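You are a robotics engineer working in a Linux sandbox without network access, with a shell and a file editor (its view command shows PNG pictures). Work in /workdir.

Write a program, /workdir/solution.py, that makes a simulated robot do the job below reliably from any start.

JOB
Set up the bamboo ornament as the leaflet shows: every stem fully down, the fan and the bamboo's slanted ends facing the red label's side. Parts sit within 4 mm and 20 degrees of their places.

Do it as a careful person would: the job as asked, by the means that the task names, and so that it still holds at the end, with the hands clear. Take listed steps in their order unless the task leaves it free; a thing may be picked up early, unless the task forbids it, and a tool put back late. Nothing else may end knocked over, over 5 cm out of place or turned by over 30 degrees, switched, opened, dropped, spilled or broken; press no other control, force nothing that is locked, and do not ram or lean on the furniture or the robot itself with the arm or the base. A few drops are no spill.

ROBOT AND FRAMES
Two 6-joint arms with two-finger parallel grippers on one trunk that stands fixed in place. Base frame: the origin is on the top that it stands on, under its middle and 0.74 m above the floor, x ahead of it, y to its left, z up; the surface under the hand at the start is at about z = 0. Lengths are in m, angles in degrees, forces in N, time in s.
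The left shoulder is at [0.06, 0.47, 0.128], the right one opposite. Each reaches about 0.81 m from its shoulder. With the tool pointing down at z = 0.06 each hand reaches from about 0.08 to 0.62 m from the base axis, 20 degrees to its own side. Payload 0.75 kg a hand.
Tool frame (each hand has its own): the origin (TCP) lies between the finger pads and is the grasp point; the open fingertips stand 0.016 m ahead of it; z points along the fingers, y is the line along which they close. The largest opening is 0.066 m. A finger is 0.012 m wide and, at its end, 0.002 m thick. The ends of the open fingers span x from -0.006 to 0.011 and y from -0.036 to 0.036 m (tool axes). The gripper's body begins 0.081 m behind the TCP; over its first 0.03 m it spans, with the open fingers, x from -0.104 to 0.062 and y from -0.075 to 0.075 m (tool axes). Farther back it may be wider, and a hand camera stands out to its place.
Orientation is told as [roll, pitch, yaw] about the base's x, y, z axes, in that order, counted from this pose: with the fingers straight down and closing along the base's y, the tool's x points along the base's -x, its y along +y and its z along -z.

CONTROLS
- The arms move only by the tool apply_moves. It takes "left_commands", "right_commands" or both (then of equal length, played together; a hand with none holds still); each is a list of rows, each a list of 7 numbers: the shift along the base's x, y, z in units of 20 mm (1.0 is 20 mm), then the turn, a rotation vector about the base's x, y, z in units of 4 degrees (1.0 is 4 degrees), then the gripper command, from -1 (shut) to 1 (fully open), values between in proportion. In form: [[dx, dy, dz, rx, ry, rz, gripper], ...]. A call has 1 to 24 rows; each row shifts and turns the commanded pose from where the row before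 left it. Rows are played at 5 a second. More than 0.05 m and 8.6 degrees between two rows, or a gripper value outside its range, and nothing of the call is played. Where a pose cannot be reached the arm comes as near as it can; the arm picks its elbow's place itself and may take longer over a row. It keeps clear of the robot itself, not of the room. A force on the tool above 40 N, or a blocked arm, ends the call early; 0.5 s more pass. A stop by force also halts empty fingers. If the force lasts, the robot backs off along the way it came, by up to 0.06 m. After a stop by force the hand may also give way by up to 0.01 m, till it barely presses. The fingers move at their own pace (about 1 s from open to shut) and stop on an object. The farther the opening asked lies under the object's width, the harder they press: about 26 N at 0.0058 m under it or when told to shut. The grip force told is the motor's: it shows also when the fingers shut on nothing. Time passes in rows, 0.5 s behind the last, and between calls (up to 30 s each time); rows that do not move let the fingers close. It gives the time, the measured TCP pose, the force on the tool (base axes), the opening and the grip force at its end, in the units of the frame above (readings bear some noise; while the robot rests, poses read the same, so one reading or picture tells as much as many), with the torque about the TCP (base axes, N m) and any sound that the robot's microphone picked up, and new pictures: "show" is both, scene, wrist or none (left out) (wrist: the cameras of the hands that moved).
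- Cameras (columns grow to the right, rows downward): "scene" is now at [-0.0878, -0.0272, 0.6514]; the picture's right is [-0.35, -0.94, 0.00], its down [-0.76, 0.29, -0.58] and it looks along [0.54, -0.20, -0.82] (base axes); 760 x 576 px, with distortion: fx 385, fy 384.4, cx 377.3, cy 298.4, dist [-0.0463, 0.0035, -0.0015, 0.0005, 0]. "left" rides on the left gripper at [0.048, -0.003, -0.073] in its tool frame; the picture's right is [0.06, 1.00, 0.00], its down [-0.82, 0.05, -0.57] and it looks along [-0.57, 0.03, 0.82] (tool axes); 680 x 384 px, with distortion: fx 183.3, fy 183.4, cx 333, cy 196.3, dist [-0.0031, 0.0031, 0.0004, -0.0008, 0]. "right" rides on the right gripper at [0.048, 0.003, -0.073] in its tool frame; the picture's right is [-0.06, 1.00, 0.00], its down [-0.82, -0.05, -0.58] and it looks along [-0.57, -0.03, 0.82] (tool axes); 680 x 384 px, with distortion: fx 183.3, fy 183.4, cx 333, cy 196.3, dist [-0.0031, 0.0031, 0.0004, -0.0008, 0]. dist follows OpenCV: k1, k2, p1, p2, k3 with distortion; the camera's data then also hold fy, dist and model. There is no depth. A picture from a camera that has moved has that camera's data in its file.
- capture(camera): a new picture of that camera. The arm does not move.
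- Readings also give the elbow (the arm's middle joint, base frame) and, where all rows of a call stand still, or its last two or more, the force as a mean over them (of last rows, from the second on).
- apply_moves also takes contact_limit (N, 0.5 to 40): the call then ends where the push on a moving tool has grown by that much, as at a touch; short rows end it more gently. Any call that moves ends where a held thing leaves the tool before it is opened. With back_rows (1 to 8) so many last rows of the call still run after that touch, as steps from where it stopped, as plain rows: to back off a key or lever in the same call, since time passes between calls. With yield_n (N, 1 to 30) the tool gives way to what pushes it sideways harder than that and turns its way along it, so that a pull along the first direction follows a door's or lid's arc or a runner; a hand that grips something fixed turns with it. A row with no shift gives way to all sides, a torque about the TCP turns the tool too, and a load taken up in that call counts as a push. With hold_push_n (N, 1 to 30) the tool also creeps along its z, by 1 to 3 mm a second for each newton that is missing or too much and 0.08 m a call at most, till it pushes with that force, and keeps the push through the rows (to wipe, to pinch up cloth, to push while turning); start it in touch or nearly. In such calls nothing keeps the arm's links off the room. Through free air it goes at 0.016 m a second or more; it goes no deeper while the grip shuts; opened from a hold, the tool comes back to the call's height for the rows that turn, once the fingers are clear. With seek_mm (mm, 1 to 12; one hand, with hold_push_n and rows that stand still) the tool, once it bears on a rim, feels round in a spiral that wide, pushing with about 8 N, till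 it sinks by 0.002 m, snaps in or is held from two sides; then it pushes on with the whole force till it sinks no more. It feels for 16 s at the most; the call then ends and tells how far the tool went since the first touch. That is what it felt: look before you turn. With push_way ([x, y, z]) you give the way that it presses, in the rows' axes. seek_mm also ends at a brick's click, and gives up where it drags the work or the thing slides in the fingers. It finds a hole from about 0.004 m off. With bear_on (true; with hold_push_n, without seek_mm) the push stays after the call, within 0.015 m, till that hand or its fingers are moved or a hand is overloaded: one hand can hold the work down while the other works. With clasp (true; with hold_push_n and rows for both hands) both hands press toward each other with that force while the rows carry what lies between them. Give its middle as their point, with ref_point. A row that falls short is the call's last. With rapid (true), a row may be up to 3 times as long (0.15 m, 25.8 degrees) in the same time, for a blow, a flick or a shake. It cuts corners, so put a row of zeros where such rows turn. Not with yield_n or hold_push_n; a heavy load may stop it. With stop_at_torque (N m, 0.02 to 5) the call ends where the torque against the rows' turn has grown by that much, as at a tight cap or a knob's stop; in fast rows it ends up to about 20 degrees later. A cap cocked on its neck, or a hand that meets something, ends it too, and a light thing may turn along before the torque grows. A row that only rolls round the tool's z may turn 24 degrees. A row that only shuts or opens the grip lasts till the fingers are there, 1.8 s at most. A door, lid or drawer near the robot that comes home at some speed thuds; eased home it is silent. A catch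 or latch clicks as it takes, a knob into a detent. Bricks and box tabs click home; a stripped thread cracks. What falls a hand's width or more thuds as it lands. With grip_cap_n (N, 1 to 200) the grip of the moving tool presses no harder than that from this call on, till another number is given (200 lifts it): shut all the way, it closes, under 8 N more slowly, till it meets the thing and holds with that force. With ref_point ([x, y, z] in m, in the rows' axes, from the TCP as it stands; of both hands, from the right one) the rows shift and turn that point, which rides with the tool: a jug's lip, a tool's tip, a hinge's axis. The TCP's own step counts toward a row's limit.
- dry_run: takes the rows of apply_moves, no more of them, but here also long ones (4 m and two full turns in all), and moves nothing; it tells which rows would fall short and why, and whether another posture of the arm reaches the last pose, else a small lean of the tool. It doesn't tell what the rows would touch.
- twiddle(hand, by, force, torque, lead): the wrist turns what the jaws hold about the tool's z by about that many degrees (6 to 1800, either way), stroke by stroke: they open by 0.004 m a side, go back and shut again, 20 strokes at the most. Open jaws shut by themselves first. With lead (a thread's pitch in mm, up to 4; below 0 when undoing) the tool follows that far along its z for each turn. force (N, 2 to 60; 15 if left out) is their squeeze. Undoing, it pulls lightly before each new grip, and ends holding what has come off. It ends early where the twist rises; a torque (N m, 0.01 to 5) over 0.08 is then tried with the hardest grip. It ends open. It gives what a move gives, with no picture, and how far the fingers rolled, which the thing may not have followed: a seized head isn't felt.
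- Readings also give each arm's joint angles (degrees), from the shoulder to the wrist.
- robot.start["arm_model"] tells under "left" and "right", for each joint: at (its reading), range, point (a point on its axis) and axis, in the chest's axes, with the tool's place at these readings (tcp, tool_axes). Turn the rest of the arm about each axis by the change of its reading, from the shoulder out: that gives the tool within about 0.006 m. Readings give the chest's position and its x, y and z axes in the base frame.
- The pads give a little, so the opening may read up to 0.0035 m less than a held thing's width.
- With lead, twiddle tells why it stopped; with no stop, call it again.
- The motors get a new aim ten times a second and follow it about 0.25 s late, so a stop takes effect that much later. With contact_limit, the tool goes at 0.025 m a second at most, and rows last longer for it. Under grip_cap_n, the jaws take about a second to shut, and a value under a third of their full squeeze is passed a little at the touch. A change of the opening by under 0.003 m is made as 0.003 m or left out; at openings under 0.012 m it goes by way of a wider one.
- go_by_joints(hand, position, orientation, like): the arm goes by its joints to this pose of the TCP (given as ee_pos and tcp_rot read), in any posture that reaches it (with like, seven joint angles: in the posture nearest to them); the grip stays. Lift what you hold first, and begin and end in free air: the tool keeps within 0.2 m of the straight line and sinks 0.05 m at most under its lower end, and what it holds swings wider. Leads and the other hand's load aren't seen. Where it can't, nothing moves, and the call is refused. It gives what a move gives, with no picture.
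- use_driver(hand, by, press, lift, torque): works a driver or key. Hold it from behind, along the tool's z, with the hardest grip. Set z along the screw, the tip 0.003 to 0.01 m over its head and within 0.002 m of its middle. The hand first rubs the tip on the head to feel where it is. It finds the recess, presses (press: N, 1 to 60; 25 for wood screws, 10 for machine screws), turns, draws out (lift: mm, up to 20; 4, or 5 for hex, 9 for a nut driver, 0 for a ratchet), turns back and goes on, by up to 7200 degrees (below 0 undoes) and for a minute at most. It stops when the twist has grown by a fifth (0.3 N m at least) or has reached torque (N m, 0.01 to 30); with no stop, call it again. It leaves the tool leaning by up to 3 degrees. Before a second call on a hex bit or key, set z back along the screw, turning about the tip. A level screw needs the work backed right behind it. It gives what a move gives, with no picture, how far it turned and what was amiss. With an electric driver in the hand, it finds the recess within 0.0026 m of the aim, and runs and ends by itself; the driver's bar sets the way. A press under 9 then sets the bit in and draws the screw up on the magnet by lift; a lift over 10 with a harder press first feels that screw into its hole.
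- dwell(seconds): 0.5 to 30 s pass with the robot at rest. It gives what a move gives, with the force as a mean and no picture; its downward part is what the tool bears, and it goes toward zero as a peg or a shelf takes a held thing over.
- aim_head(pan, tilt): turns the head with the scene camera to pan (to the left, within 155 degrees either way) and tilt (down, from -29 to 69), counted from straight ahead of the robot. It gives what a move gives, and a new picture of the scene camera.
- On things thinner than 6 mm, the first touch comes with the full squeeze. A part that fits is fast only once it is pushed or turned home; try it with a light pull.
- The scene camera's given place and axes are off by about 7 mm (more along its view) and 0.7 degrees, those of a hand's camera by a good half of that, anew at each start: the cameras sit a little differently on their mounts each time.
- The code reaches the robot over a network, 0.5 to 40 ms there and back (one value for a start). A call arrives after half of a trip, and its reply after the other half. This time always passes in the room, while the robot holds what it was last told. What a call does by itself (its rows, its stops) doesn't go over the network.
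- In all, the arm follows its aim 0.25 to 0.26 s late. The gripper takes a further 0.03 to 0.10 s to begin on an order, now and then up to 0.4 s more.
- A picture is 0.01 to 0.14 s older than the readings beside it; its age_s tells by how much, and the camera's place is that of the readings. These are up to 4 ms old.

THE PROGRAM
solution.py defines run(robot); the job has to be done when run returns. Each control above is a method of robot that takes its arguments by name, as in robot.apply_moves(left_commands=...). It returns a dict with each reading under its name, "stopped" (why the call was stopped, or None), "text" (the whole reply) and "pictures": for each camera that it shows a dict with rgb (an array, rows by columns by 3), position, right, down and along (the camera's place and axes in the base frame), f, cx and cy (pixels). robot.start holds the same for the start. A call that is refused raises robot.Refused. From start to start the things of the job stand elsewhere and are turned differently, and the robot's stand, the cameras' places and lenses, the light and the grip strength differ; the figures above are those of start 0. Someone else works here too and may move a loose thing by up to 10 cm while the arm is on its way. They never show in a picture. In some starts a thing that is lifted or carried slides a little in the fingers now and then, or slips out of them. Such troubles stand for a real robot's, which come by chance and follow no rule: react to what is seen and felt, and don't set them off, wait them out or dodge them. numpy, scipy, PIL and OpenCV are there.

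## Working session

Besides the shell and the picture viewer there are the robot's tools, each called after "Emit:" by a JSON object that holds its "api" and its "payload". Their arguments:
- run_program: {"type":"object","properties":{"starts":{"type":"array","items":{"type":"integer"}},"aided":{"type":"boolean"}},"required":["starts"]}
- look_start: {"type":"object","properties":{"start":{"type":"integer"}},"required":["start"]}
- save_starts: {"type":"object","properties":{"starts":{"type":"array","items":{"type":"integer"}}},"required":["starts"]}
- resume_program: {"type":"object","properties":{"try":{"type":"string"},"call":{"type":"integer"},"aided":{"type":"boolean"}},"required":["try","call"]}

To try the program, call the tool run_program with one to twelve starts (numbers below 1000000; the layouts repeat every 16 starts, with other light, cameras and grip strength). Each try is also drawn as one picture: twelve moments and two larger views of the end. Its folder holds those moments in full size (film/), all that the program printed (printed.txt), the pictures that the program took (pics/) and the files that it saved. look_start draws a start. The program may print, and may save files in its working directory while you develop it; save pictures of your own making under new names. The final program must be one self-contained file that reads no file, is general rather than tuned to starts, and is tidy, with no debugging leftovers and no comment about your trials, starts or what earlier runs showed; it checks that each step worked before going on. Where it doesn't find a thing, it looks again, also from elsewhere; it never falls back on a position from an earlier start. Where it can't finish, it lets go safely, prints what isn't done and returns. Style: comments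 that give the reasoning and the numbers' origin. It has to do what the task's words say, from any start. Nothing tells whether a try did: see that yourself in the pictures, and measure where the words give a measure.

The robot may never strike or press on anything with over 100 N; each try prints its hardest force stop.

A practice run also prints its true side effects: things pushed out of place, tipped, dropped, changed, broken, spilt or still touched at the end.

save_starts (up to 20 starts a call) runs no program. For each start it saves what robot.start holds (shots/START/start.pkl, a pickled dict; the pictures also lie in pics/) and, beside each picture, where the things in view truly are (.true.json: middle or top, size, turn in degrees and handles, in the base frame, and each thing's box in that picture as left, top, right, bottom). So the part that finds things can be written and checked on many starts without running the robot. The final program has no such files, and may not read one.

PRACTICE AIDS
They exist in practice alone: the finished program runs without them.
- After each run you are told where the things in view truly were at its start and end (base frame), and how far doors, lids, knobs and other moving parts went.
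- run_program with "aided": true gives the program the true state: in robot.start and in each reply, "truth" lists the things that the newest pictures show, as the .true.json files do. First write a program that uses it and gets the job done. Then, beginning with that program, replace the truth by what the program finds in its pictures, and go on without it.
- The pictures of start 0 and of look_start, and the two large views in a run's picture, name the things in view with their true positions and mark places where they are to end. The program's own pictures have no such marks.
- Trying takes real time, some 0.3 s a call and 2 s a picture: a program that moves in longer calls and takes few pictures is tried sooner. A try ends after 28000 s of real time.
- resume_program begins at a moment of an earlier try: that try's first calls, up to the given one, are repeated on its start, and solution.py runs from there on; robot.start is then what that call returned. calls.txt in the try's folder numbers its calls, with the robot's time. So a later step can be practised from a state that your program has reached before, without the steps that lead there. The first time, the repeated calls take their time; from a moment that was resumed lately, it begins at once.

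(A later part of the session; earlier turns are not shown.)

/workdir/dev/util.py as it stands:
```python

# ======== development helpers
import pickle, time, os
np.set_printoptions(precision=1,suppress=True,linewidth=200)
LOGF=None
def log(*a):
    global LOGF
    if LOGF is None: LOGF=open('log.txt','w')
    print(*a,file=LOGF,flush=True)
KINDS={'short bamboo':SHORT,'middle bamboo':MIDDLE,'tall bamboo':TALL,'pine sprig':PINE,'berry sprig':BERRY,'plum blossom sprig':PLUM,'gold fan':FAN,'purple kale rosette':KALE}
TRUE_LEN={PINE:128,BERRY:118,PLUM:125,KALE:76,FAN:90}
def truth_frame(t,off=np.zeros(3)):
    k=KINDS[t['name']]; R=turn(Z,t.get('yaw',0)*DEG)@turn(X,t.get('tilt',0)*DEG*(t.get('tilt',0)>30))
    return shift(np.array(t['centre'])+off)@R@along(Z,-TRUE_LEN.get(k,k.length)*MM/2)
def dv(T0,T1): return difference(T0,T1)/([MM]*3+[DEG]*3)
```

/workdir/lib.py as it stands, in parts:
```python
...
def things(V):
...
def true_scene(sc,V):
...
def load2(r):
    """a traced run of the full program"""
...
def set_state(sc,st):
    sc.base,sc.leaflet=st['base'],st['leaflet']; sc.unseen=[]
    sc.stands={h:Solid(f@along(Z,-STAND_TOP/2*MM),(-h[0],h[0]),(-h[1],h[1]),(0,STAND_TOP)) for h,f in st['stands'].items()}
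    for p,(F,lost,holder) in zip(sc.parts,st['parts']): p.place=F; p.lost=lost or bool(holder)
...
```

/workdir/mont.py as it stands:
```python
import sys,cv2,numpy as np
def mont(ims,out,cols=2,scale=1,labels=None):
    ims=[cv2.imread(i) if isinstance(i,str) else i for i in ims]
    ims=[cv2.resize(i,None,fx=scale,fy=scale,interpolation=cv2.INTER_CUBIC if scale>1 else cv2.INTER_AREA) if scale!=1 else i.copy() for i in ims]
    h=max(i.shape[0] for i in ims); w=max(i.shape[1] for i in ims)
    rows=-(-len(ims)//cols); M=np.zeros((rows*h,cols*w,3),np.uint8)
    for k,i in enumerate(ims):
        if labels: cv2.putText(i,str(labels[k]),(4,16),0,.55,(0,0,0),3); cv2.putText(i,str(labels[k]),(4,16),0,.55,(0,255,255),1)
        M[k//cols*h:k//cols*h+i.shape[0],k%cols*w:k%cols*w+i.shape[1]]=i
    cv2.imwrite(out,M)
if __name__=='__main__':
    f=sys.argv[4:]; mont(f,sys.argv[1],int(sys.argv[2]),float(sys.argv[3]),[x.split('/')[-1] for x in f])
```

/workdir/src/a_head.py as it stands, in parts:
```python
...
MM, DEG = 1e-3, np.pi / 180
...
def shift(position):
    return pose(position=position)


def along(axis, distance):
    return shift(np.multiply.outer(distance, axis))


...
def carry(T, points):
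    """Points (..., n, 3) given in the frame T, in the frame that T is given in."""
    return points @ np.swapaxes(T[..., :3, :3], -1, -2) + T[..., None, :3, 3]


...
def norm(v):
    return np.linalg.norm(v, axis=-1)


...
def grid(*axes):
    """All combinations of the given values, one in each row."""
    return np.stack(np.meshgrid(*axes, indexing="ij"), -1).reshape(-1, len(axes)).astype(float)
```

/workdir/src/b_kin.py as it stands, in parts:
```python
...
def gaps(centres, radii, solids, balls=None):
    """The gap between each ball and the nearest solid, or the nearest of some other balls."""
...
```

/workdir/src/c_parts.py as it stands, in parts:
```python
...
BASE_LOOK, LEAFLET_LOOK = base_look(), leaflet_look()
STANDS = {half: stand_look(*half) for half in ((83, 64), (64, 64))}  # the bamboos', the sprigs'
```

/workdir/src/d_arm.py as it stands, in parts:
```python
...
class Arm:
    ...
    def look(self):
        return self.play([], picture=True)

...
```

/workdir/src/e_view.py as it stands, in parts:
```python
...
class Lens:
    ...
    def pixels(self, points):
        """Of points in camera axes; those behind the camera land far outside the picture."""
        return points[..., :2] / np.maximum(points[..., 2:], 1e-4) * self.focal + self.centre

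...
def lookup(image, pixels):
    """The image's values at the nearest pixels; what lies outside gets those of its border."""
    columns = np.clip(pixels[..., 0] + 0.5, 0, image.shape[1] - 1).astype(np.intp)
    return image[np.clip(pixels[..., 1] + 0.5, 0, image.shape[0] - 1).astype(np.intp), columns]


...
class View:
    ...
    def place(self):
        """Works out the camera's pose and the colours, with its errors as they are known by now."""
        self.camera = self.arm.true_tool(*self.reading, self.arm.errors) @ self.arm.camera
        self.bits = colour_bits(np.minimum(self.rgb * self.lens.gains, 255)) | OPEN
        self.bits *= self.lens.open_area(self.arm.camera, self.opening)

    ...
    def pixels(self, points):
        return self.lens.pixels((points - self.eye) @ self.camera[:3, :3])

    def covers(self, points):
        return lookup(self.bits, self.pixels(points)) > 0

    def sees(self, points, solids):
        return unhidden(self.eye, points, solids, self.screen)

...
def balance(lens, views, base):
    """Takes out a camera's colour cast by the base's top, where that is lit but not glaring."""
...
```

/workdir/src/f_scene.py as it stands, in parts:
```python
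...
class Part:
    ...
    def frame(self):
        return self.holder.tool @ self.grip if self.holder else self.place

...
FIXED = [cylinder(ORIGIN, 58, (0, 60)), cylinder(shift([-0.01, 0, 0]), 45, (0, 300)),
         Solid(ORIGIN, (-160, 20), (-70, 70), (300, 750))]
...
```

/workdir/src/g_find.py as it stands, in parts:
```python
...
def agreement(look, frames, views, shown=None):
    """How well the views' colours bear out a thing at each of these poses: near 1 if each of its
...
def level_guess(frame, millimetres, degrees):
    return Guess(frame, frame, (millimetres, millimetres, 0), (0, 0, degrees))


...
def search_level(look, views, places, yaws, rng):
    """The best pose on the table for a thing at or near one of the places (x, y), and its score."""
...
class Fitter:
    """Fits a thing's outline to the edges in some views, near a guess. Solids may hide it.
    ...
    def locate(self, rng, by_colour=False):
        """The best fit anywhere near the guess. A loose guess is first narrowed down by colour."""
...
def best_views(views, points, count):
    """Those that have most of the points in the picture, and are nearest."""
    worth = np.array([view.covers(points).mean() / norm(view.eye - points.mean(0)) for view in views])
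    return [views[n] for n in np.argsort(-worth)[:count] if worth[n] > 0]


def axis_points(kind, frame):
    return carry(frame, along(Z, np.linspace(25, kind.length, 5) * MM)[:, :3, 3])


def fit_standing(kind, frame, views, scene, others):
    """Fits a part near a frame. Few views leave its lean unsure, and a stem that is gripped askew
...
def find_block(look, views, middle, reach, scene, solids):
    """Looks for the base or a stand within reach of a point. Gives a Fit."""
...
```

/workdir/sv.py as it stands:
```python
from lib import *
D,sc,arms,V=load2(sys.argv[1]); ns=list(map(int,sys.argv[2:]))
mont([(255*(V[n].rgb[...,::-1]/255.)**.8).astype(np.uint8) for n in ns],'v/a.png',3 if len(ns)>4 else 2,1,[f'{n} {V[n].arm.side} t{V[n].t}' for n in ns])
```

```bash
cd /workdir && cat t86.py; python t86.py 2>&1 | tail -50
```

```text
import re,glob
for r in sorted(glob.glob('/workdir/runs/01[35789]_*')):
    L=open(r+'/log.txt').read().split('\n'); pick=None; held=False; ev=[]; drop=False
    for l in L:
        m=re.search(r"\] pick \('(\w+)', '([^']+)', '([^']+)'.*tilt (\d+)",l)
        if m: pick=m.groups(); held=False; drop=False; seen=set()
        if 'shut ' in l: held=True
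        if 'DROP' in l: drop=True
        if 'verify' in l or 'search' in l or 'put_down' in l: held=False
        if held and not drop:
            m=re.search(r'fit#\d+ (\w+) +\[.*?\] ([\d.]+)/(\d+) +(BLIND)? *\[([^\]]+)\] TRUE \[([^\]]+)\]',l)
            if m and ' col ' not in l and float(m[2])>.6 and int(m[3])>60:
                s=[float(x) for x in m[5].split()]; t=[float(x) for x in m[6].split()]
                if (abs(s[2])>7 or abs(s[0])>7) and max(map(abs,t))<4 and round(s[2]/6) not in seen: seen.add(round(s[2]/6)); print(r[-11:],pick,'slide',s)
            if 'STOPPED' in l and 'left the tool' in l: print(r[-11:],pick,'OUT',l[11:32],l.split('call')[1][:12])
/013_start1 ('right', 'pine sprig', 'h109 t80 d-7 az20', '90') slide [12.4, -2.4, -1.4, 0.2, -23.8, 0.0]
015_start56 ('right', 'pine sprig', 'h95 t80 d-7 az230', '90') slide [7.9, 0.2, 3.3, -1.0, 10.0, 0.0]
017_start57 ('left', 'tall bamboo', 'h146 t70 d-7 az60', '0') OUT stopped in row 2 (lef  114 0.0 [ 0
017_start57 ('right', 'tall bamboo', 'h146 t40 d0 az80', '0') slide [-0.6, -0.2, -27.2, -0.8, -1.4, 5.9]
018_start69 ('right', 'short bamboo', 'h86 t40 d-7 az140', '0') OUT stopped in row 5 (rig  37 0.0 [-2.
018_start69 ('right', 'middle bamboo', 'h116 t10 d0 az20', '0') OUT stopped in row 5 (rig  85 0.0108 [
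018_start69 ('right', 'middle bamboo', 'h116 t10 d0 az20', '0') OUT stopped in row 7 (rig  87 0.0 [1.6
018_start73 ('right', 'short bamboo', 'h86 t40 d-7 az140', '0') OUT stopped in row 5 (rig  37 0.0 [ 4.
019_start81 ('right', 'tall bamboo', 'h146 t60 d-7 az170', '0') OUT stopped in row 5 (rig  91 0.0 [-1.
019_start87 ('right', 'tall bamboo', 'h146 t30 d0 az60', '0') OUT stopped in row 5 (rig  109 0.0043 
019_start90 ('right', 'middle bamboo', 'h116 t10 d0 az20', '0') slide [-1.2, 0.3, -17.5, 0.9, 0.4, 4.5]
019_start90 ('right', 'middle bamboo', 'h116 t10 d0 az20', '0') OUT stopped in row 3 (rig  71 0.0 [-1.
```

```bash
cd /workdir && grep -n "DROP\|STOPPED\|recover\|stands \|\] search\|block\|fill =" runs/019_start97/log.txt | cut -c1-170 | head -60
```

```text
34:       stands [((83, 64), array([340.2,  42.4]))] leaflet False
36:[297 c52 cpu111 r88362] fill ================ 0 short bamboo
44:      fit#142 block [31] 0.68/44  [-0.7 -0.7  0.   0.   0.   0. ] 
58:[362 c82 cpu122 r88468] fill ================ 1 middle bamboo
65:   DROP middle bamboo foot [372.6 -13.9  13.4] axis [-0.  0.  1.] call 90
67:      fit#149 block [41] 0.93/64  [-0.6 -0.2  0.   0.   0.  -0.3] 
81:[426 c118 cpu131 r88571] fill ================ 2 tall bamboo
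89:      fit#156 block [51] 0.45/34  [-1.2 -0.4  0.   0.   0.  -0.2] 
93:   DROP tall bamboo foot [ 389.5 -123.   100.7] axis [0.1 0.1 1. ] call 129
94:[458 c132 cpu136 r88616] recover ('TROUBLE', Trouble('the tall bamboo has slipped out of the fingers'), [0.0, 0.066])
95:[463 c135 cpu136 r88619] search 
96:      fit#157 block [54, 52, 53, 55, 56] 0.22/563  [ 7.1  1.5  0.   0.   0.  -8.4] 
105:      fit#166 block [52, 53, 54, 55, 56] 1.03/299  [-0.9  0.1  0.   0.   0.   0. ] 
118:       stands [((83, 64), array([340.2,  42.4]))] leaflet False
155:[581 c182 cpu155 r88783] fill ================ 3 pine sprig
192:[656 c218 cpu165 r88888] fill ================ 4 pine sprig
231:[745 c258 cpu174 r89003] fill ================ 5 berry sprig
242:   DROP berry sprig foot [ 311.9 -354.   111.1] axis [-0. -0.  1.] call 270
245:[780 c273 cpu177 r89046] recover ('TROUBLE', Trouble('the berry sprig has slipped out of the fingers'), [0.0, 0.066])
246:[784 c276 cpu177 r89050] search 
247:      fit#237 block [96, 97, 95, 98, 99] 0.13/580  [-1.5  1.2  0.   0.   0.   3. ] 
257:      fit#246 block [95, 96, 97, 98, 99] 0.48/267  [-1.1  0.1  0.   0.   0.  -0.2] 
277:       stands [((83, 64), array([340.2,  42.4]))] leaflet False
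282:   STOPPED stopped in row 1 (right hand): the force on the tool passed its limit at 46 N (the readings are from after the stop); the commanded pose is now the measure
283:[1001 c320 cpu243 r89317] recover ('TROUBLE', Trouble('the right arm was stopped: stopped in row 1 (right hand): the force on the tool passed its limit at 46 N (the r
288:   STOPPED stopped in row 3 (right hand): the force on the tool passed its limit at 49 N (the readings are from after the stop); the commanded pose is now the measure
289:[1009 c326 cpu245 r89330] recover ('TROUBLE', Trouble('the right arm was stopped: stopped in row 3 (right hand): the force on the tool passed its limit at 49 N (the r
294:   STOPPED stopped in row 3 (right hand): the force on the tool passed its limit at 46 N (the readings are from after the stop); the commanded pose is now the measure
295:[1020 c332 cpu246 r89344] recover ('TROUBLE', Trouble('the right arm was stopped: stopped in row 3 (right hand): the force on the tool passed its limit at 46 N (the r
299:[1026 c335 cpu247 r89355] recover ('TROUBLE', Trouble('the berry sprig is not where it was'), [0.054, 0.066])
300:[1026 c335 cpu247 r89355] search 
301:      fit#335 block [120, 118, 119, 122] 0.52/427  [-1.4  3.2  0.   0.   0.   2.7] 
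311:      fit#344 block [118, 119, 120, 121, 122] 0.35/256  [-1.4  0.3  0.   0.   0.  -0.1] 
327:       stands [((64, 64), array([ 283.4, -420.9]))] leaflet False
367:[1192 c388 cpu280 r89567] fill ================ 6 plum blossom sprig
375:      fit#398 block [141] 0.75/126  [-0.4  0.6  0.   0.   0.  -0.2] 
389:[1247 c418 cpu286 r89638] fill ================ 7 gold fan
410:[1311 c448 cpu298 r89724] fill ================ 8 kale rosette
424:   DROP kale rosette foot [ 300.6 -131.3  159.8] axis [-0.  0.  1.] call 458
425:[1338 c461 cpu300 r89756] recover ('TROUBLE', Trouble('the kale rosette has slipped out of the fingers'), [0.0, 0.066])
426:[1342 c464 cpu300 r89760] search 
427:      fit#414 block [166, 165, 163, 162, 164] 0.49/648  [-6.2 -8.8  0.   0.   0.  -4.8] 
436:      fit#423 block [162, 163, 164, 165, 166] 0.44/493  [ 0.3 -0.2  0.   0.   0.  -0.1] 
454:       stands [((64, 64), array([ 283.4, -420.9]))] leaflet False
455:[1466 c492 cpu318 r89871] search 
456:      fit#436 block [180, 177, 179, 181, 178] 0.22/634  [-2.1  4.4  0.   0.   0.   4. ] 
465:      fit#445 block [177, 178, 179, 180, 181] 0.51/391  [ 1.4  0.1  0.   0.   0.  -0.2] 
483:       stands [((64, 64), array([ 283.4, -420.9]))] leaflet False
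484:[1619 c528 cpu342 r90085] search 
493:      fit#469 block [196, 197, 198, 199, 200] 0.67/369  [ 0.6  0.1  0.   0.   0.  -0.2] 
511:       stands [((64, 64), array([ 283.4, -420.9]))] leaflet False
512:[1744 c554 cpu360 r90257] search 
513:      fit#482 block [214, 211, 212, 215, 213] 0.73/400  [ 2.6  5.6  0.   0.   0.  -0.9] 
522:      fit#491 block [211, 212, 213, 214, 215] 0.51/334  [ 0.6  0.1  0.   0.   0.  -0. ] 
540:       stands [((64, 64), array([ 283.4, -420.9]))] leaflet False
541:[1856 c579 cpu374 r90405] search 
542:      fit#504 block [230, 229, 226, 228, 227] 0.15/523  [ 1.6  1.4  0.   0.   0.  11.1] 
551:      fit#513 block [226, 227, 228, 229, 230] 0.40/523  [ 0.5 -0.3  0.   0.   0.  -0.2] 
572:       stands [] leaflet False
573:[1984 c605 cpu405 r90588] search 
```

```bash
cd /workdir && sed -n 1,36p runs/019_start97/log.txt | cut -c1-220; python sv.py 019_start97 2 4 6 8 95 96; cat src/bb_looks.py
```

```text
[0 c0 cpu2 r87838] survey 
[112 c27 cpu11 r87965] take_stock 16
    find tall bamboo 16 0.58/530 [380.5  94.7   6.6] [-0.  0.  1.]
    find middle bamboo 16 0.80/594 [372.  -14.6   7.4] [-0.  0.  1.]
    find short bamboo 16 0.41/325 [380.4  97.2   7.6] [-0.  0.  1.]
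    find plum blossom sprig 16 0.67/51 [ 266.  -600.2    4.9] [-0.   0.7  0.7]
    find berry sprig 16 0.88/224 [ 251.1 -394.2    5.9] [ 0. -0.  1.]
    find gold fan 16 0.68/188 [297.5   5.2   6.7] [-0. -0.  1.]
    find kale rosette 16 1.03/198 [ 192.4 -206.1    1. ] [-0. -0.  1.]
    find pine sprig 16 0.81/249 [ 350.3 -246.8   12.9] [ 0.5 -0.8  0. ]
    find pine sprig 16 0.80/247 [ 212.9 -314.5   15.7] [-1.   0.3 -0. ]
    find tall bamboo 23 0.82/831 [377.8  95.7   6.4] [-0. -0.  1.]
    find short bamboo 23 0.75/487 [375.1  42.1   6.5] [-0. -0.  1.]
    find berry sprig 23 0.95/240 [ 251.7 -398.7    6.4] [ 0. -0.  1.]
    find pine sprig 23 0.71/288 [ 353.  -245.2    2.2] [ 0.5 -0.9  0.1]
    find pine sprig 23 0.71/283 [ 213.1 -314.5   15.9] [-1.   0.3 -0. ]
    find pine sprig 24 0.70/283 [ 213.3 -314.7   15.6] [-1.   0.3 -0. ]
    find pine sprig 24 0.71/283 [ 213.  -314.5   15.9] [-1.   0.3 -0. ]
    find pine sprig 26 0.70/283 [ 213.1 -314.5   15.9] [-1.   0.3 -0. ]
    find pine sprig 26 0.72/283 [ 213.  -314.5   15.9] [-1.   0.3 -0. ]
    find pine sprig 28 0.70/282 [ 213.1 -314.6   15.8] [-1.   0.3 -0. ]
    find pine sprig 28 0.68/287 [ 352.1 -245.1    3. ] [ 0.5 -0.8  0.1]
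    find pine sprig 30 0.70/285 [ 352.9 -244.2    1.6] [ 0.5 -0.9  0.1]
     take_stock -> 
       short bamboo [375.5  40.8   6.4] [-0. -0.  1.] -143 
       middle bamboo [373.3 -15.4   6.3] [-0.  0.  1.] -25 
       tall bamboo [377.8  95.7   6.5] [-0. -0.  1.] -59 
       pine sprig [ 212.9 -314.6   15.1] [-1.   0.3 -0. ] -106 
       pine sprig [ 352.6 -245.2    2.2] [ 0.5 -0.8  0.1] -148 
       berry sprig [ 250.7 -390.5    5.7] [ 0.  -0.1  1. ] 165 
       plum blossom sprig [ 266.  -600.2    4.9] [-0.   0.7  0.7] -141 
       gold fan [298.1   5.1   6.1] [-0.  0.  1.] -53 
       kale rosette [ 192.5 -206.     0.9] [-0. -0.  1.] -18 
       stands [((83, 64), array([340.2,  42.4]))] leaflet False
     survey -> ([0.28, 0.42, 0.54, 0.52, 0.51, 0.77, 0.48, 0.54, 0.61, 0.34, 0.4, 0.37, 0.4, 0.4, 0.3], array([ 331.7, -165.2]), np.float64(179.3383371677048), [array([-0.8, -0.5,  0.5,  2.8,  1.9,  0.9]), array([ 0.1,  
[297 c52 cpu111 r88362] fill ================ 0 short bamboo
# ---------------------------------------------------------------- how things look
# Each pixel gets a bit for every colour that it could be. The ranges of hue (degrees), saturation
# and brightness hold about nine in ten pixels of that surface, in light and in shade.
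COLOUR_RANGES = [
    ((46, 102), (0.56, 1), (14, 170)),    # bamboo
    ((68, 132), (0.2, 0.64), (8, 160)),   # pine needles, the kale's outer leaves
    ((25, 48), (0.85, 1), (60, 255)),     # the fan
    ((-2, 12), (0.55, 1), (30, 255)),     # berries, the fan's sun, the label
    ((-23, -1), (0.3, 0.95), (40, 255)),  # plum blossom
    ((-80, -22), (0.3, 1), (25, 255)),    # kale
    ((10, 29), (0.33, 0.85), (18, 175)),  # stems
    ((27, 62), (0.22, 0.84), (100, 255)),  # light wood, the bamboos' cut
    ((-120, 240), (0, 0.25), (125, 255)),  # paper, the base's top
    ((5, 45), (0.3, 0.8), (30, 215)),     # the leaflet's brown pictures
    ((-120, 240), (0, 1), (0, 75))]       # holes, deep shade, the robot
LIT_GREEN = ((68, 105), (0.33, 1), (150, 255))  # a bamboo that lies has the lamps full on it
GREEN, NEEDLES, GOLD, RED, PINK, PURPLE, BROWN, WOOD, PALE, PRINT, DARK, OPEN = (
    1 << bit for bit in range(len(COLOUR_RANGES) + 1))  # OPEN: not covered by the own fingers
DARKER, YELLOWER = unit(np.array([(-1, -1, -1), (1.5, 0.7, -1.5)]))  # tints, as directions in RGB
TOP_TINT = np.array([1.07, 1, 0.89])  # of the base's top, in the light that these ranges are for
PART_COLOURS = GREEN | NEEDLES | GOLD | RED | PINK | PURPLE


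def colour_bits(rgb):
    hsv = cv2.cvtColor(cv2.GaussianBlur(rgb.astype(np.float32), (3, 3), 0.6), cv2.COLOR_RGB2HSV)
    hsv[..., 0] = (hsv[..., 0] + 120) % 360 - 120
    bits = np.zeros(rgb.shape[:2], np.uint16)
    for bit, ranges in [*enumerate(COLOUR_RANGES), (0, LIT_GREEN)]:
        bits |= (cv2.inRange(hsv, *zip(*ranges)) > 0).astype(np.uint16) << bit
    return bits


def ring(radius, z, count=24, slope=0.0, start=0.0):
    angle = (np.arange(count) + start) * 2 * np.pi / count
    x, y = radius * np.cos(angle), radius * np.sin(angle)
    return np.c_[x, y, z + slope * y]


class Look:
    """A thing's appearance, given in mm in its own frame.
    Patches are bits of its surface, for finding it: each has a place, an area (as a vector along
    its normal), the colours that speak for it and those that say nothing. They come in numbered
    sections, which all count alike.
    Points around it are such that its main colour has to end before them.
    Pieces give the outlines that serve to measure it: convex hulls of points or, if they have
    `normals`, closed lines on its surface, with their inside to the left. That inside is known
    by its colours or by a tint against the outside. The real line strays from theirs by `rough`."""

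    Piece = namedtuple("Piece", "points rough colours tint normals")

    def __init__(self, colour=0):
        self.colour = colour
        self.points, self.areas, self.around = np.zeros((3, 0, 3), np.float32)
        self.good, self.idle, self.sections = np.zeros((3, 0), np.uint16)
        self.pieces = []

    def add_patches(self, section, points, areas, good, idle=0):
        self.sections = np.append(self.sections, np.full(len(points), section))
        self.points = np.vstack([self.points, MM * points], dtype=np.float32)
        self.areas = np.vstack([self.areas, np.broadcast_to(areas, points.shape)], dtype=np.float32)
        self.good = np.append(self.good, np.full(len(points), good, np.uint16))
        self.idle = np.append(self.idle, np.full(len(points), idle, np.uint16))

    def add_around(self, *points):
        self.around = np.vstack([self.around, *(MM * np.array(p) for p in points)], dtype=np.float32)

    def add_piece(self, points, rough, colours=0, tint=(0, 0, 0), normals=None):
        colours = np.broadcast_to(colours, len(points)).astype(np.uint16)
        self.pieces.append(self.Piece(MM * points, rough * MM, colours, tint, normals))

    def add_round_patches(self, section, profile, count, good, idle=0, keep=None):
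        """Of the surface turned from a profile [(z, radius)], a ring of them every 7 mm or so."""
        for (z0, r0), (z1, r1) in zip(profile, profile[1:]):
            rings = max(1, round(np.hypot(z1 - z0, r1 - r0) / 7))
            for n in range(rings):
                z, r = z0 + (z1 - z0) * (n + 0.5) / rings, r0 + (r1 - r0) * (n + 0.5) / rings
                start = 0.382 * len(self.points) / count  # staggered by the golden angle
                points = ring(max(r - 1, 0), z, count, start=start)
                areas = ring(z1 - z0, r0 - r1, count, start=start)
                kept = keep(points) if keep else slice(None)
                self.add_patches(section, points[kept], areas[kept] * 2 * np.pi * r / count / rings,
                                 good, idle)

    def add_flat_patches(self, section, frame, x, y, step, good, idle=0):
        """Of a rectangle in the x-y plane of a frame (whose position is in mm as well)."""
        counts = [max(1, round((high - low) / step)) for low, high in (x, y)]
        points = grid(*(np.linspace(low, high, 2 * count + 1)[1::2]
                        for (low, high), count in zip((x, y), counts)), [0])
        area = (x[1] - x[0]) * (y[1] - y[0]) / len(points)
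        self.add_patches(section, carry(frame, points), area * frame[:3, 2], good, idle)
```

View /workdir/v/a.png

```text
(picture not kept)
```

```bash
cd /workdir && cat src/e_view.py
```

```text
# ---------------------------------------------------------------- pictures

class Lens:
    """A hand camera, with its pictures' distortion taken out."""

    def __init__(self, picture):
        self.focal = np.array([picture["f"], picture.get("fy", picture["f"])])
        self.centre = np.array([picture["cx"], picture["cy"]])
        self.size = np.array(picture["rgb"].shape[1::-1])
        self.gains = np.ones(3)  # for red, green and blue, against its colour cast
        matrix = np.diag([*self.focal, 1.0])
        matrix[:2, 2] = self.centre
        self.maps = cv2.initUndistortRectifyMap(matrix, np.array(picture.get("dist", [0.0] * 5)),
                                                None, matrix, tuple(self.size), cv2.CV_32FC1)

    def straightened(self, rgb):
        return cv2.remap(np.ascontiguousarray(rgb), *self.maps, cv2.INTER_CUBIC)

    def pixels(self, points):
        """Of points in camera axes; those behind the camera land far outside the picture."""
        return points[..., :2] / np.maximum(points[..., 2:], 1e-4) * self.focal + self.centre

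    def rays(self, pixels):
        return np.concatenate([(pixels - self.centre) / self.focal, np.ones_like(pixels[..., :1])], -1)

    def open_area(self, camera, opening):
        """The pixels that the hand's own fingers do not cover, with 2 mm to spare."""
        area = np.ones(self.size[::-1], np.uint8)
        area[(self.maps[0] < 2) | (self.maps[0] > self.size[0] - 3)
             | (self.maps[1] < 2) | (self.maps[1] > self.size[1] - 3)] = 0
        for side in (-1, 1):
            corners = np.array([(x * MM, side * (opening / 2 + y * MM), (z + 2.5) * MM)
                                for z, x0, x1, thick in FINGER[:-1] for x in (x0 - 1, x1 + 1)
                                for y in (-1.5, thick + 1.5)])
            finger = self.pixels(carry(inverse(camera), corners))
            # Its carriage, too near the lens to project, fills the picture's lower corner.
            border, root = (side > 0) * self.size[0], finger[finger[:, 1].argmax(), 0]
            carriage = [(border, 0.44 * self.size[1]), (border, self.size[1]), (root, self.size[1])]
            cv2.fillConvexPoly(area, cv2.convexHull(np.vstack([finger, carriage]).astype(np.int32)), 0)
        return area


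def lookup(image, pixels):
    """The image's values at the nearest pixels; what lies outside gets those of its border."""
    columns = np.clip(pixels[..., 0] + 0.5, 0, image.shape[1] - 1).astype(np.intp)
    return image[np.clip(pixels[..., 1] + 0.5, 0, image.shape[0] - 1).astype(np.intp), columns]


def unhidden(eyes, points, solids, balls=None):
    """Whether nothing lies between each eye (..., 3) and each point (n, 3)."""
    toward = eyes[..., None, :] - points
    length = norm(toward)[..., None]
    steps = np.minimum(np.r_[4, 8, 13:60:7, 62:250:12] * MM, length - 25 * MM)
    probes = points[:, None] + steps[..., None] * (toward / length)[..., None, :]
    return gaps(probes, 0.0, solids, balls).min(-1) > 0


class View:
    """A picture of a hand camera, with the arm's reading at that time."""

    def __init__(self, arm, reply):
        self.arm, self.lens, self.reading = arm, arm.lens, arm.reading
        self.rgb = self.lens.straightened(reply["pictures"][arm.side]["rgb"])
        self.opening, self.screen = arm.width, arm.other.screen()
        self.place()

    def place(self):
        """Works out the camera's pose and the colours, with its errors as they are known by now."""
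        self.camera = self.arm.true_tool(*self.reading, self.arm.errors) @ self.arm.camera
        self.bits = colour_bits(np.minimum(self.rgb * self.lens.gains, 255)) | OPEN
        self.bits *= self.lens.open_area(self.arm.camera, self.opening)

    @property
    def eye(self):
        return self.camera[:3, 3]

    def pixels(self, points):
        return self.lens.pixels((points - self.eye) @ self.camera[:3, :3])

    def covers(self, points):
        return lookup(self.bits, self.pixels(points)) > 0

    def sees(self, points, solids):
        return unhidden(self.eye, points, solids, self.screen)

    def without(self, parts):
        """This view with these parts blanked out, so that their colours speak for nothing else."""
        rest = copy(self)
        rest.bits = self.bits.copy()
        for part in parts:
            for piece in part.kind.look.pieces:
                points = carry(inverse(self.camera) @ part.frame, piece.points)
                points = points[points[:, 2] > 20 * MM]
                if len(points) > 2:
                    hull = cv2.convexHull(self.lens.pixels(points).round().astype(np.int32))
                    spare = (2 * MM + 2 * piece.rough) * self.lens.focal[0] / points[:, 2].mean() + 1
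                    cv2.fillConvexPoly(rest.bits, hull, 0)
                    cv2.polylines(rest.bits, [hull], True, 0, int(2 * spare))
        return rest

    def edges_of(self, things):
        """A picture that is 1 along the smooth outlines of these things (look, frame)."""
        image = np.zeros(self.bits.shape, np.uint8)
        for look, frame in things:
            for piece in look.pieces:
                points = carry(inverse(self.camera) @ frame, piece.points)
                if piece.rough < MM and points[:, 2].min() > 20 * MM:
                    hull = cv2.convexHull((8 * self.lens.pixels(points)).round().astype(np.int32))
                    cv2.polylines(image, [hull], True, 1, 2, shift=3)
        return image

    def on_level(self, pixels, z):
        """Where the rays through these pixels meet a level plane."""
        rays = self.lens.rays(pixels) @ self.camera[:3, :3].T
        return self.eye + rays * (z - self.eye[2]) / np.minimum(rays[..., 2:], -1e-3)


# ---------------------------------------------------------------- the base's holes

def dark_spots(rgb):
    """The outlines (32 pixels each, to a fraction) of dark ellipses on a bright ground."""
    grey = rgb.astype(np.float32).mean(2)
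    ground = cv2.morphologyEx(grey, cv2.MORPH_CLOSE, np.ones((51, 51), np.uint8))
    dark = ((grey < 0.62 * ground) & (ground > 110)).astype(np.uint8)
    angle = np.linspace(0, 2 * np.pi, 32, endpoint=False)
    circle, across = np.c_[np.cos(angle), np.sin(angle)], np.arange(-2, 3.01, 0.25)
    spots = []
    for contour in cv2.findContours(dark, cv2.RETR_LIST, cv2.CHAIN_APPROX_NONE)[0]:
        if len(contour) < 7:
            continue
        middle, sizes, slant = cv2.fitEllipse(contour)
        half = np.array(sizes) / 2
        if not (0.6 < half[0] and half[1] < min(45, half[0] / 0.3)
                and 0.8 < cv2.contourArea(contour) / (np.pi * half.prod()) < 1.15
                and lookup(dark, np.array(middle))):
            continue
        axes = turn(Z, slant * DEG)[:2, :2]
        rim, outward = circle * half @ axes.T + middle, unit(circle / half @ axes.T)
        line = rim[:, None] + outward[:, None] * across[:, None]
        rise = np.diff(map_coordinates(grey, line[..., ::-1].transpose(2, 0, 1), order=1), axis=1)
        weight = np.maximum(rise, 0) ** 2 + 1e-9
        spots.append(rim + outward * (weight @ (across[1:] - 0.125) / weight.sum(1))[:, None])
    return spots


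def find_holes(view):
    """Looks for the base's pattern of holes in one view. Gives the numbers of the holes found
    and the pixels of their middles, or None. The camera's pose may be some degrees off."""
    spots = []
    for outline in dark_spots(view.rgb):
        rim = view.on_level(outline, BASE_TOP * MM)[:, :2]
        if norm(rim - view.eye[:2]).max() < 0.7:
            fit = np.linalg.lstsq(np.c_[2 * rim, np.ones(len(rim))], (rim ** 2).sum(1), rcond=None)[0]
            radii = norm(rim - fit[:2])
            if 4 * MM < radii.mean() < 19 * MM and radii.std() < 0.17 * radii.mean():
                spots.append((*fit[:2], radii.mean()))
    if len(spots) < 5:
        return None
    spots = np.array(spots)
    seen, model = spots[:, :2] @ [1, 1j], HOLES @ [1, 1j]
    alike = np.abs(np.log(spots[:, 2, None] / HOLE_RADII)) < 0.38
    # Any two spots taken for any two holes fix a turn, a scale and a shift; the best one wins.
    i, k = np.nonzero(alike)
    a, b = np.triu_indices(len(i), 1)
    usable = np.abs(model[k[a]] - model[k[b]]) > 50 * MM
    a, b = a[usable], b[usable]
    factor = (seen[i[a]] - seen[i[b]]) / (model[k[a]] - model[k[b]])
    usable = np.abs(np.abs(factor) - 1) < 0.25
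    if not usable.any():
        return None
    a, factor = a[usable], factor[usable]
    guess = seen[i[a], None] + factor[:, None] * (model - model[k[a], None])
    apart = np.where(alike, np.abs(guess[:, None] - seen[:, None]), 1)
    best = apart[np.minimum(apart.min(1), 9 * MM).sum(1).argmin()]
    holes = np.flatnonzero(best.min(0) < 7 * MM)
    if len(holes) < 6:
        return None
    middles = spots[best.argmin(0)[holes], :2]
    return holes, view.pixels(np.c_[middles, np.full(len(holes), BASE_TOP * MM)])


def level_pose(x, y, yaw):
    return along(X, x) @ along(Y, y) @ turn(Z, yaw)


def base_from_holes(view, holes, pixels):
    """(x, y, yaw) of the base as one view has it."""
    seen, model = view.on_level(pixels, BASE_TOP * MM)[:, :2] @ [1, 1j], HOLES[holes] @ [1, 1j]
    yaw = np.angle(np.vdot(model - model.mean(), seen - seen.mean()))
    middle = seen.mean() - np.exp(1j * yaw) * model.mean()
    return np.array([middle.real, middle.imag, yaw])


def calibrate(arms, sightings):
    """Fits both arms' errors and the base's place to views of its holes: [(view, holes, pixels)].
    Gives the base's pose and how badly each view fits (about 1 is usual)."""
    count = len(Arm.ERROR_SIZES)
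    sizes = np.r_[Arm.ERROR_SIZES, Arm.ERROR_SIZES, 0.05, 0.05, 0.5]
    start = np.r_[arms[0].errors, arms[1].errors, base_from_holes(*sightings[-1])]
    # Besides the pixels' own noise, each view may be off as a whole by what the model leaves out.
    whiteners = []
    for view, _, pixels in sightings:
        points = carry(inverse(view.camera), view.on_level(pixels, BASE_TOP * MM))
        nudges = twist(np.diag([0.4 * MM] * 3 + [0.12 * DEG] * 3))
        effects = (view.lens.pixels(carry(nudges, points)) - pixels).reshape(6, -1)
        spread = effects.T @ effects + 0.15 ** 2 * np.eye(pixels.size)
        whiteners.append(np.linalg.inv(np.linalg.cholesky(spread)))

    def misfits(x):
        mouths = carry(level_pose(*x[-3:]), HOLE_MOUTHS)
        result = [None] * len(sightings)
        for arm, errors in zip(arms, (x[:count], x[count:-3])):
            own = [n for n, sighting in enumerate(sightings) if sighting[0].arm is arm]
            if own:
                joints, tools = map(np.array, zip(*(sightings[n][0].reading for n in own)))
                cameras = arm.true_tool(joints, tools, errors) @ arm.mount @ twist(errors[9:])
                for n, seen in zip(own, arm.lens.pixels(carry(inverse(cameras), mouths))):
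                    _, holes, pixels = sightings[n]
                    result[n] = whiteners[n] @ (seen[holes] - pixels).ravel()
        return result

    def residuals(x):
        return np.concatenate(misfits(x) + [x[:-3] / sizes[:-3]])

    x = least_squares(residuals, start, x_scale=sizes, loss="soft_l1", f_scale=2, max_nfev=40).x
    arms[0].errors, arms[1].errors = x[:count], x[count:-3]
    return level_pose(*x[-3:]), np.array([np.sqrt(np.mean(m ** 2)) for m in misfits(x)])


def balance(lens, views, base):
    """Takes out a camera's colour cast by the base's top, where that is lit but not glaring."""
    points = carry(base, BASE_LOOK.points[BASE_LOOK.sections == 1])
    rgb = np.vstack([lookup(view.rgb, view.pixels(points))[view.covers(points)] for view in views])
    rgb = rgb[(rgb.min(1) > 110) & (rgb.max(1) < 250)]
    if len(rgb) > 10:
        lens.gains = TOP_TINT / np.median(rgb / rgb[:, 1:2], 0)
```

```bash
cd /workdir && cat > t90.py <<'EOF'
from lib import *
rows=[]
for r in sorted(glob.glob('/workdir/runs/01[35789]_*')):
    D,sc,arms,V=load2(r); n=next(i for i,d in enumerate(D['views']) if d['tag'] not in('survey','take_stock')); set_state(sc,V[n].state)
    o=[]
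    for s in ('right','left'):
        tab=[];top=[]
        P=grid(np.arange(.1,.42,.02),np.arange(-.4,.1,.02),[0]); P=P[gaps(P+.02*Z,0.,sc.things()+FIXED)>.025]
        T=carry(sc.base,BASE_LOOK.points[BASE_LOOK.sections==1])
        for v in V[:15]:
            if v.arm.side!=s: continue
            ok=v.covers(P)&v.sees(P+.003*Z,sc.things()); 
            if ok.sum()>10: tab.append(np.median(lookup(v.rgb,v.pixels(P))[ok].mean(1)))
            ok=v.covers(T)
            if ok.sum()>5: top.append(np.median(lookup(v.rgb,v.pixels(T))[ok].mean(1)))
        o+=[np.median(tab),np.min(tab),np.max(tab),np.median(top)]
    rows.append((o[0],r[14:],np.round(o).astype(int).tolist()))
for x in sorted(rows): print(x[1],x[2])
EOF
python t90.py; ls shots | wc -l
```

```text
017_start62 [119, 101, 144, 205, 125, 119, 140, 209]
015_start60 [130, 112, 155, 198, 140, 134, 144, 215]
015_start62 [130, 102, 140, 205, 140, 128, 154, 219]
019_start101 [131, 109, 143, 195, 164, 140, 172, 218]
017_start52 [133, 109, 152, 207, 108, 102, 123, 188]
018_start68 [133, 117, 152, 206, 136, 124, 148, 217]
015_start52 [134, 109, 152, 207, 105, 97, 122, 176]
013_start15 [134, 108, 157, 196, 134, 131, 146, 204]
019_start89 [137, 85, 160, 199, 159, 148, 179, 218]
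019_start81 [137, 116, 160, 198, 157, 134, 170, 211]
015_start50 [140, 128, 177, 205, 163, 155, 180, 228]
019_start79 [143, 113, 161, 219, 134, 118, 148, 205]
018_start69 [143, 120, 160, 211, 136, 121, 165, 203]
015_start48 [144, 91, 157, 198, 144, 121, 161, 212]
017_start71 [147, 124, 157, 225, 139, 128, 142, 219]
019_start78 [148, 133, 180, 226, 168, 152, 170, 245]
017_start50 [148, 114, 176, 205, 148, 120, 174, 218]
018_start76 [153, 135, 162, 210, 124, 112, 134, 196]
019_start85 [156, 134, 170, 220, 164, 150, 196, 236]
015_start61 [158, 125, 190, 204, 164, 161, 181, 225]
018_start64 [160, 97, 168, 207, 150, 124, 169, 202]
013_start1 [161, 91, 187, 216, 152, 142, 184, 206]
015_start51 [161, 144, 184, 212, 175, 158, 197, 228]
019_start77 [162, 143, 191, 208, 170, 153, 205, 227]
015_start53 [163, 131, 177, 227, 161, 141, 169, 227]
015_start56 [164, 135, 193, 211, 210, 199, 225, 254]
019_start83 [164, 124, 181, 220, 107, 104, 126, 172]
013_start6 [166, 119, 178, 214, 170, 168, 186, 240]
018_start74 [168, 126, 189, 223, 164, 161, 194, 218]
015_start58 [168, 152, 192, 223, 170, 147, 189, 231]
015_start91 [169, 96, 185, 215, 171, 161, 205, 233]
018_start70 [170, 91, 198, 214, 160, 151, 174, 208]
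018_start73 [171, 93, 205, 224, 161, 152, 191, 217]
017_start61 [171, 137, 185, 191, 152, 130, 176, 217]
018_start72 [171, 147, 190, 229, 200, 176, 217, 245]
019_start86 [171, 120, 180, 212, 194, 167, 199, 236]
013_start7 [172, 155, 191, 218, 169, 159, 181, 228]
019_start87 [175, 152, 201, 234, 186, 170, 196, 247]
018_start66 [175, 149, 182, 208, 155, 131, 184, 218]
018_start65 [176, 131, 195, 224, 176, 148, 182, 221]
017_start58 [179, 164, 199, 218, 170, 161, 184, 230]
017_start67 [182, 152, 199, 219, 192, 183, 197, 236]
015_start57 [186, 123, 202, 229, 173, 171, 180, 229]
017_start57 [188, 114, 197, 224, 191, 173, 197, 235]
019_start90 [198, 159, 216, 246, 152, 139, 162, 225]
019_start97 [225, 136, 248, 254, 140, 115, 152, 195]
36
```

```bash
cd /workdir && cat t62.py; cat par2.sh; cat dev/util.py | head -40
```

```text
# inventory benchmark on traced runs: all survey views, and the first round only
from lib import *
R=['012_start0','012_start15','013_start1','013_start6','013_start7']+['015_start%d'%s for s in(48,50,51,52,53,56,57,58,60,61,62,91)]
half=int(sys.argv[1]); step=int(sys.argv[2])
tot=[]
for r in R[half::2]:
    D,sc,arms,V=load2(r); S=[V[i] for i,d in enumerate(D['views']) if d['tag']=='survey']
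    set_state(sc,D["views"][len(S)]["state"])
    if 'balance' in globals():
        for a in arms.values(): balance(a.lens,[v for v in S if v.arm is a],sc.base)
        for v in S: v.place()
    b=[t for v in S for t in v.truth or [] if t['name']=='ornament base'][0]; sc.T=shift(sc.base[:3,3]-np.array(b['centre'])*[1,1,0]); lf=sc.leaflet
    true_scene(sc,S); t0=time.time(); o=[]; S=S[::step]
    me=Scene(); me.base=sc.base; me.leaflet=lf
    for part in sorted(me.parts,key=lambda p:(p.kind is PINE,-p.kind.length)):
        k=part.kind; f=find_part(k,None,S,me)
        if f is None: o.append(k.name[:4]+' none'); tot.append((0,0)); continue
        vs=best_views(S,axis_points(k,f.frame),5); ag=agreement(k.look,f.frame[None],vs,[v.sees(carry(f.frame,k.look.points),me.things()) for v in vs])[0]
        if f.merit>.62*k.plain: part.put(f.frame)
        p=min([p for p in sc.parts if p.kind is k],key=lambda p:norm(p.point(50)-f.frame[:3,3])); d,t,y=err(p,f.frame)
        good=norm(d)<10 and t<15; tot.append((good,f.merit/k.plain))
        if not good or f.merit<.8*k.plain or ag<.25: o.append('%s %.0f/%.0f/%.0f [%.2f c%.2f]'%(k.name[:4],norm(d),t,y,f.merit/k.plain,ag))
    print(r[-2:],'; '.join(o),'%.1fs'%(time.time()-t0),flush=True)
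tot=np.array(tot); print('good %d/%d  mean merit %.3f  false accepted %d'%(tot[:,0].sum(),len(tot),tot[tot[:,0]>0,1].mean(),((tot[:,0]==0)&(tot[:,1]>.62)).sum()))
s=$1; shift
(OMP_NUM_THREADS=1 OPENBLAS_NUM_THREADS=1 python $s 0 "$@" > /tmp/a.txt 2>&1 & OMP_NUM_THREADS=1 OPENBLAS_NUM_THREADS=1 python $s 1 "$@" > /tmp/b.txt 2>&1; wait; cat /tmp/a.txt /tmp/b.txt)

# ======== development helpers
import pickle, time, os
np.set_printoptions(precision=1,suppress=True,linewidth=200)
LOGF=None
def log(*a):
    global LOGF
    if LOGF is None: LOGF=open('log.txt','w')
    print(*a,file=LOGF,flush=True)
KINDS={'short bamboo':SHORT,'middle bamboo':MIDDLE,'tall bamboo':TALL,'pine sprig':PINE,'berry sprig':BERRY,'plum blossom sprig':PLUM,'gold fan':FAN,'purple kale rosette':KALE}
TRUE_LEN={PINE:128,BERRY:118,PLUM:125,KALE:76,FAN:90}
def truth_frame(t,off=np.zeros(3)):
    k=KINDS[t['name']]; R=turn(Z,t.get('yaw',0)*DEG)@turn(X,t.get('tilt',0)*DEG*(t.get('tilt',0)>30))
    return shift(np.array(t['centre'])+off)@R@along(Z,-TRUE_LEN.get(k,k.length)*MM/2)
def dv(T0,T1): return difference(T0,T1)/([MM]*3+[DEG]*3)
```

```bash
cd /workdir && cat > t91.py <<'EOF'
from lib import *
r=sys.argv[1]
D,sc,arms,V=load2(r); S=[V[i] for i,d in enumerate(D['views']) if d['tag']=='survey']; raw=[v.rgb.copy() for v in S]
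set_state(sc,D["views"][len(S)]["state"])
b=[t for v in S for t in v.truth or [] if t['name']=='ornament base'][0]; sc.T=shift(sc.base[:3,3]-np.array(b['centre'])*[1,1,0]); true_scene(sc,S)
for gain,gam in (1,1),(.78,1),(.85,1.4),(1,1.6),(.9,2):
    for v,x in zip(S,raw):
        if v.arm.side==sys.argv[2]: v.rgb=(gain*255*(x/255.)**gam).astype(np.uint8)
    for a in arms.values(): a.lens.gains=np.ones(3); 
    for v in S: v.place()
    for a in arms.values():
        balance(a.lens,[v for v in S if v.arm is a],sc.base)
    for v in S: v.place()
    o=[]
    for p in sc.parts:
        vs=best_views(S,axis_points(p.kind,p.frame),5); k=p.kind
        f=fit_standing(k,p.frame,S,sc,sc.things(p)); ag=agreement(k.look,f.frame[None],vs,[v.sees(carry(f.frame,k.look.points),sc.things(p)) for v in vs])[0]
        o.append('%s %.2f c%.2f'%(k.name[:4],f.merit/k.plain,ag))
    for h,s in sc.stands.items():
        F=s.frame@along(Z,-14*MM); vs=best_views(S,carry(F,STANDS[h].points[::5]),5)
        f=Fitter(STANDS[h],level_guess(F,3,3),vs,[x for x in sc.things() if x is not s]).locate(sc.rng)
        g=find_block(STANDS[h],S,F[:3,3]+[.04,.03,0],.06,sc,[x for x in sc.things() if x is not s])
        o.append('stand %.2f found %.2f %.0f'%(f.merit,g.merit,norm(g.frame[:3,3]-F[:3,3])/MM))
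    rng=sc.rng; fr,s=search_level(LEAFLET_LOOK,S,rng.uniform([0.3,-0.5],[0.65,0.2],(3000,2)),rng.uniform(-130,-50,3000)*DEG,rng)
    print(gain,gam,arms[sys.argv[2]].lens.gains.round(2).tolist(),'; '.join(o),'leaf %.2f %.0f'%(s,norm(fr[:3,3]-sc.leaflet[:3,3])/MM))
EOF
python t91.py 019_start97 right
```

```text
1 1 [0.93, 1.0, 1.21] shor 0.98 c0.02; midd 1.13 c-0.03; tall 0.88 c0.41; pine 0.80 c0.16; pine 0.77 c-0.02; plum 0.91 c-0.19; berr 0.90 c0.26; kale 0.86 c0.11; gold 0.99 c0.24; stand 0.35 found 0.35 2; stand 0.61 found 0.68 2 leaf 0.21 4
0.78 1 [1.07, 1.0, 0.89] shor 0.99 c0.11; midd 1.13 c0.13; tall 0.91 c0.62; pine 0.94 c0.67; pine 0.96 c0.64; plum 0.94 c-0.08; berr 0.88 c0.33; kale 0.94 c0.06; gold 1.06 c0.44; stand 0.35 found 0.34 2; stand 0.60 found 0.59 2 leaf 0.93 2
0.85 1.4 [1.07, 1.0, 0.89] shor 1.03 c0.11; midd 1.19 c0.12; tall 1.04 c0.65; pine 0.99 c0.71; pine 1.00 c0.68; plum 1.06 c0.00; berr 0.97 c0.34; kale 1.01 c0.01; gold 1.08 c0.33; stand 0.42 found 0.42 2; stand 0.71 found 0.76 1 leaf 0.89 1
1 1.6 [1.0, 1.0, 1.0] shor 1.04 c0.08; midd 1.21 c0.12; tall 1.08 c0.57; pine 1.05 c0.68; pine 1.03 c0.70; plum 1.19 c0.09; berr 1.02 c0.34; kale 1.07 c0.25; gold 1.09 c0.27; stand 0.43 found 0.09 77; stand 0.72 found 0.72 1 leaf 0.74 3
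0.9 2 [1.07, 1.0, 0.9] shor 1.10 c0.06; midd 1.25 c0.04; tall 1.13 c0.61; pine 0.92 c0.72; pine 0.97 c0.72; plum 1.10 c-0.12; berr 1.08 c0.10; kale 1.03 c-0.14; gold 1.14 c0.14; stand 0.50 found 0.50 2; stand 0.79 found 0.79 1 leaf 0.76 3
```

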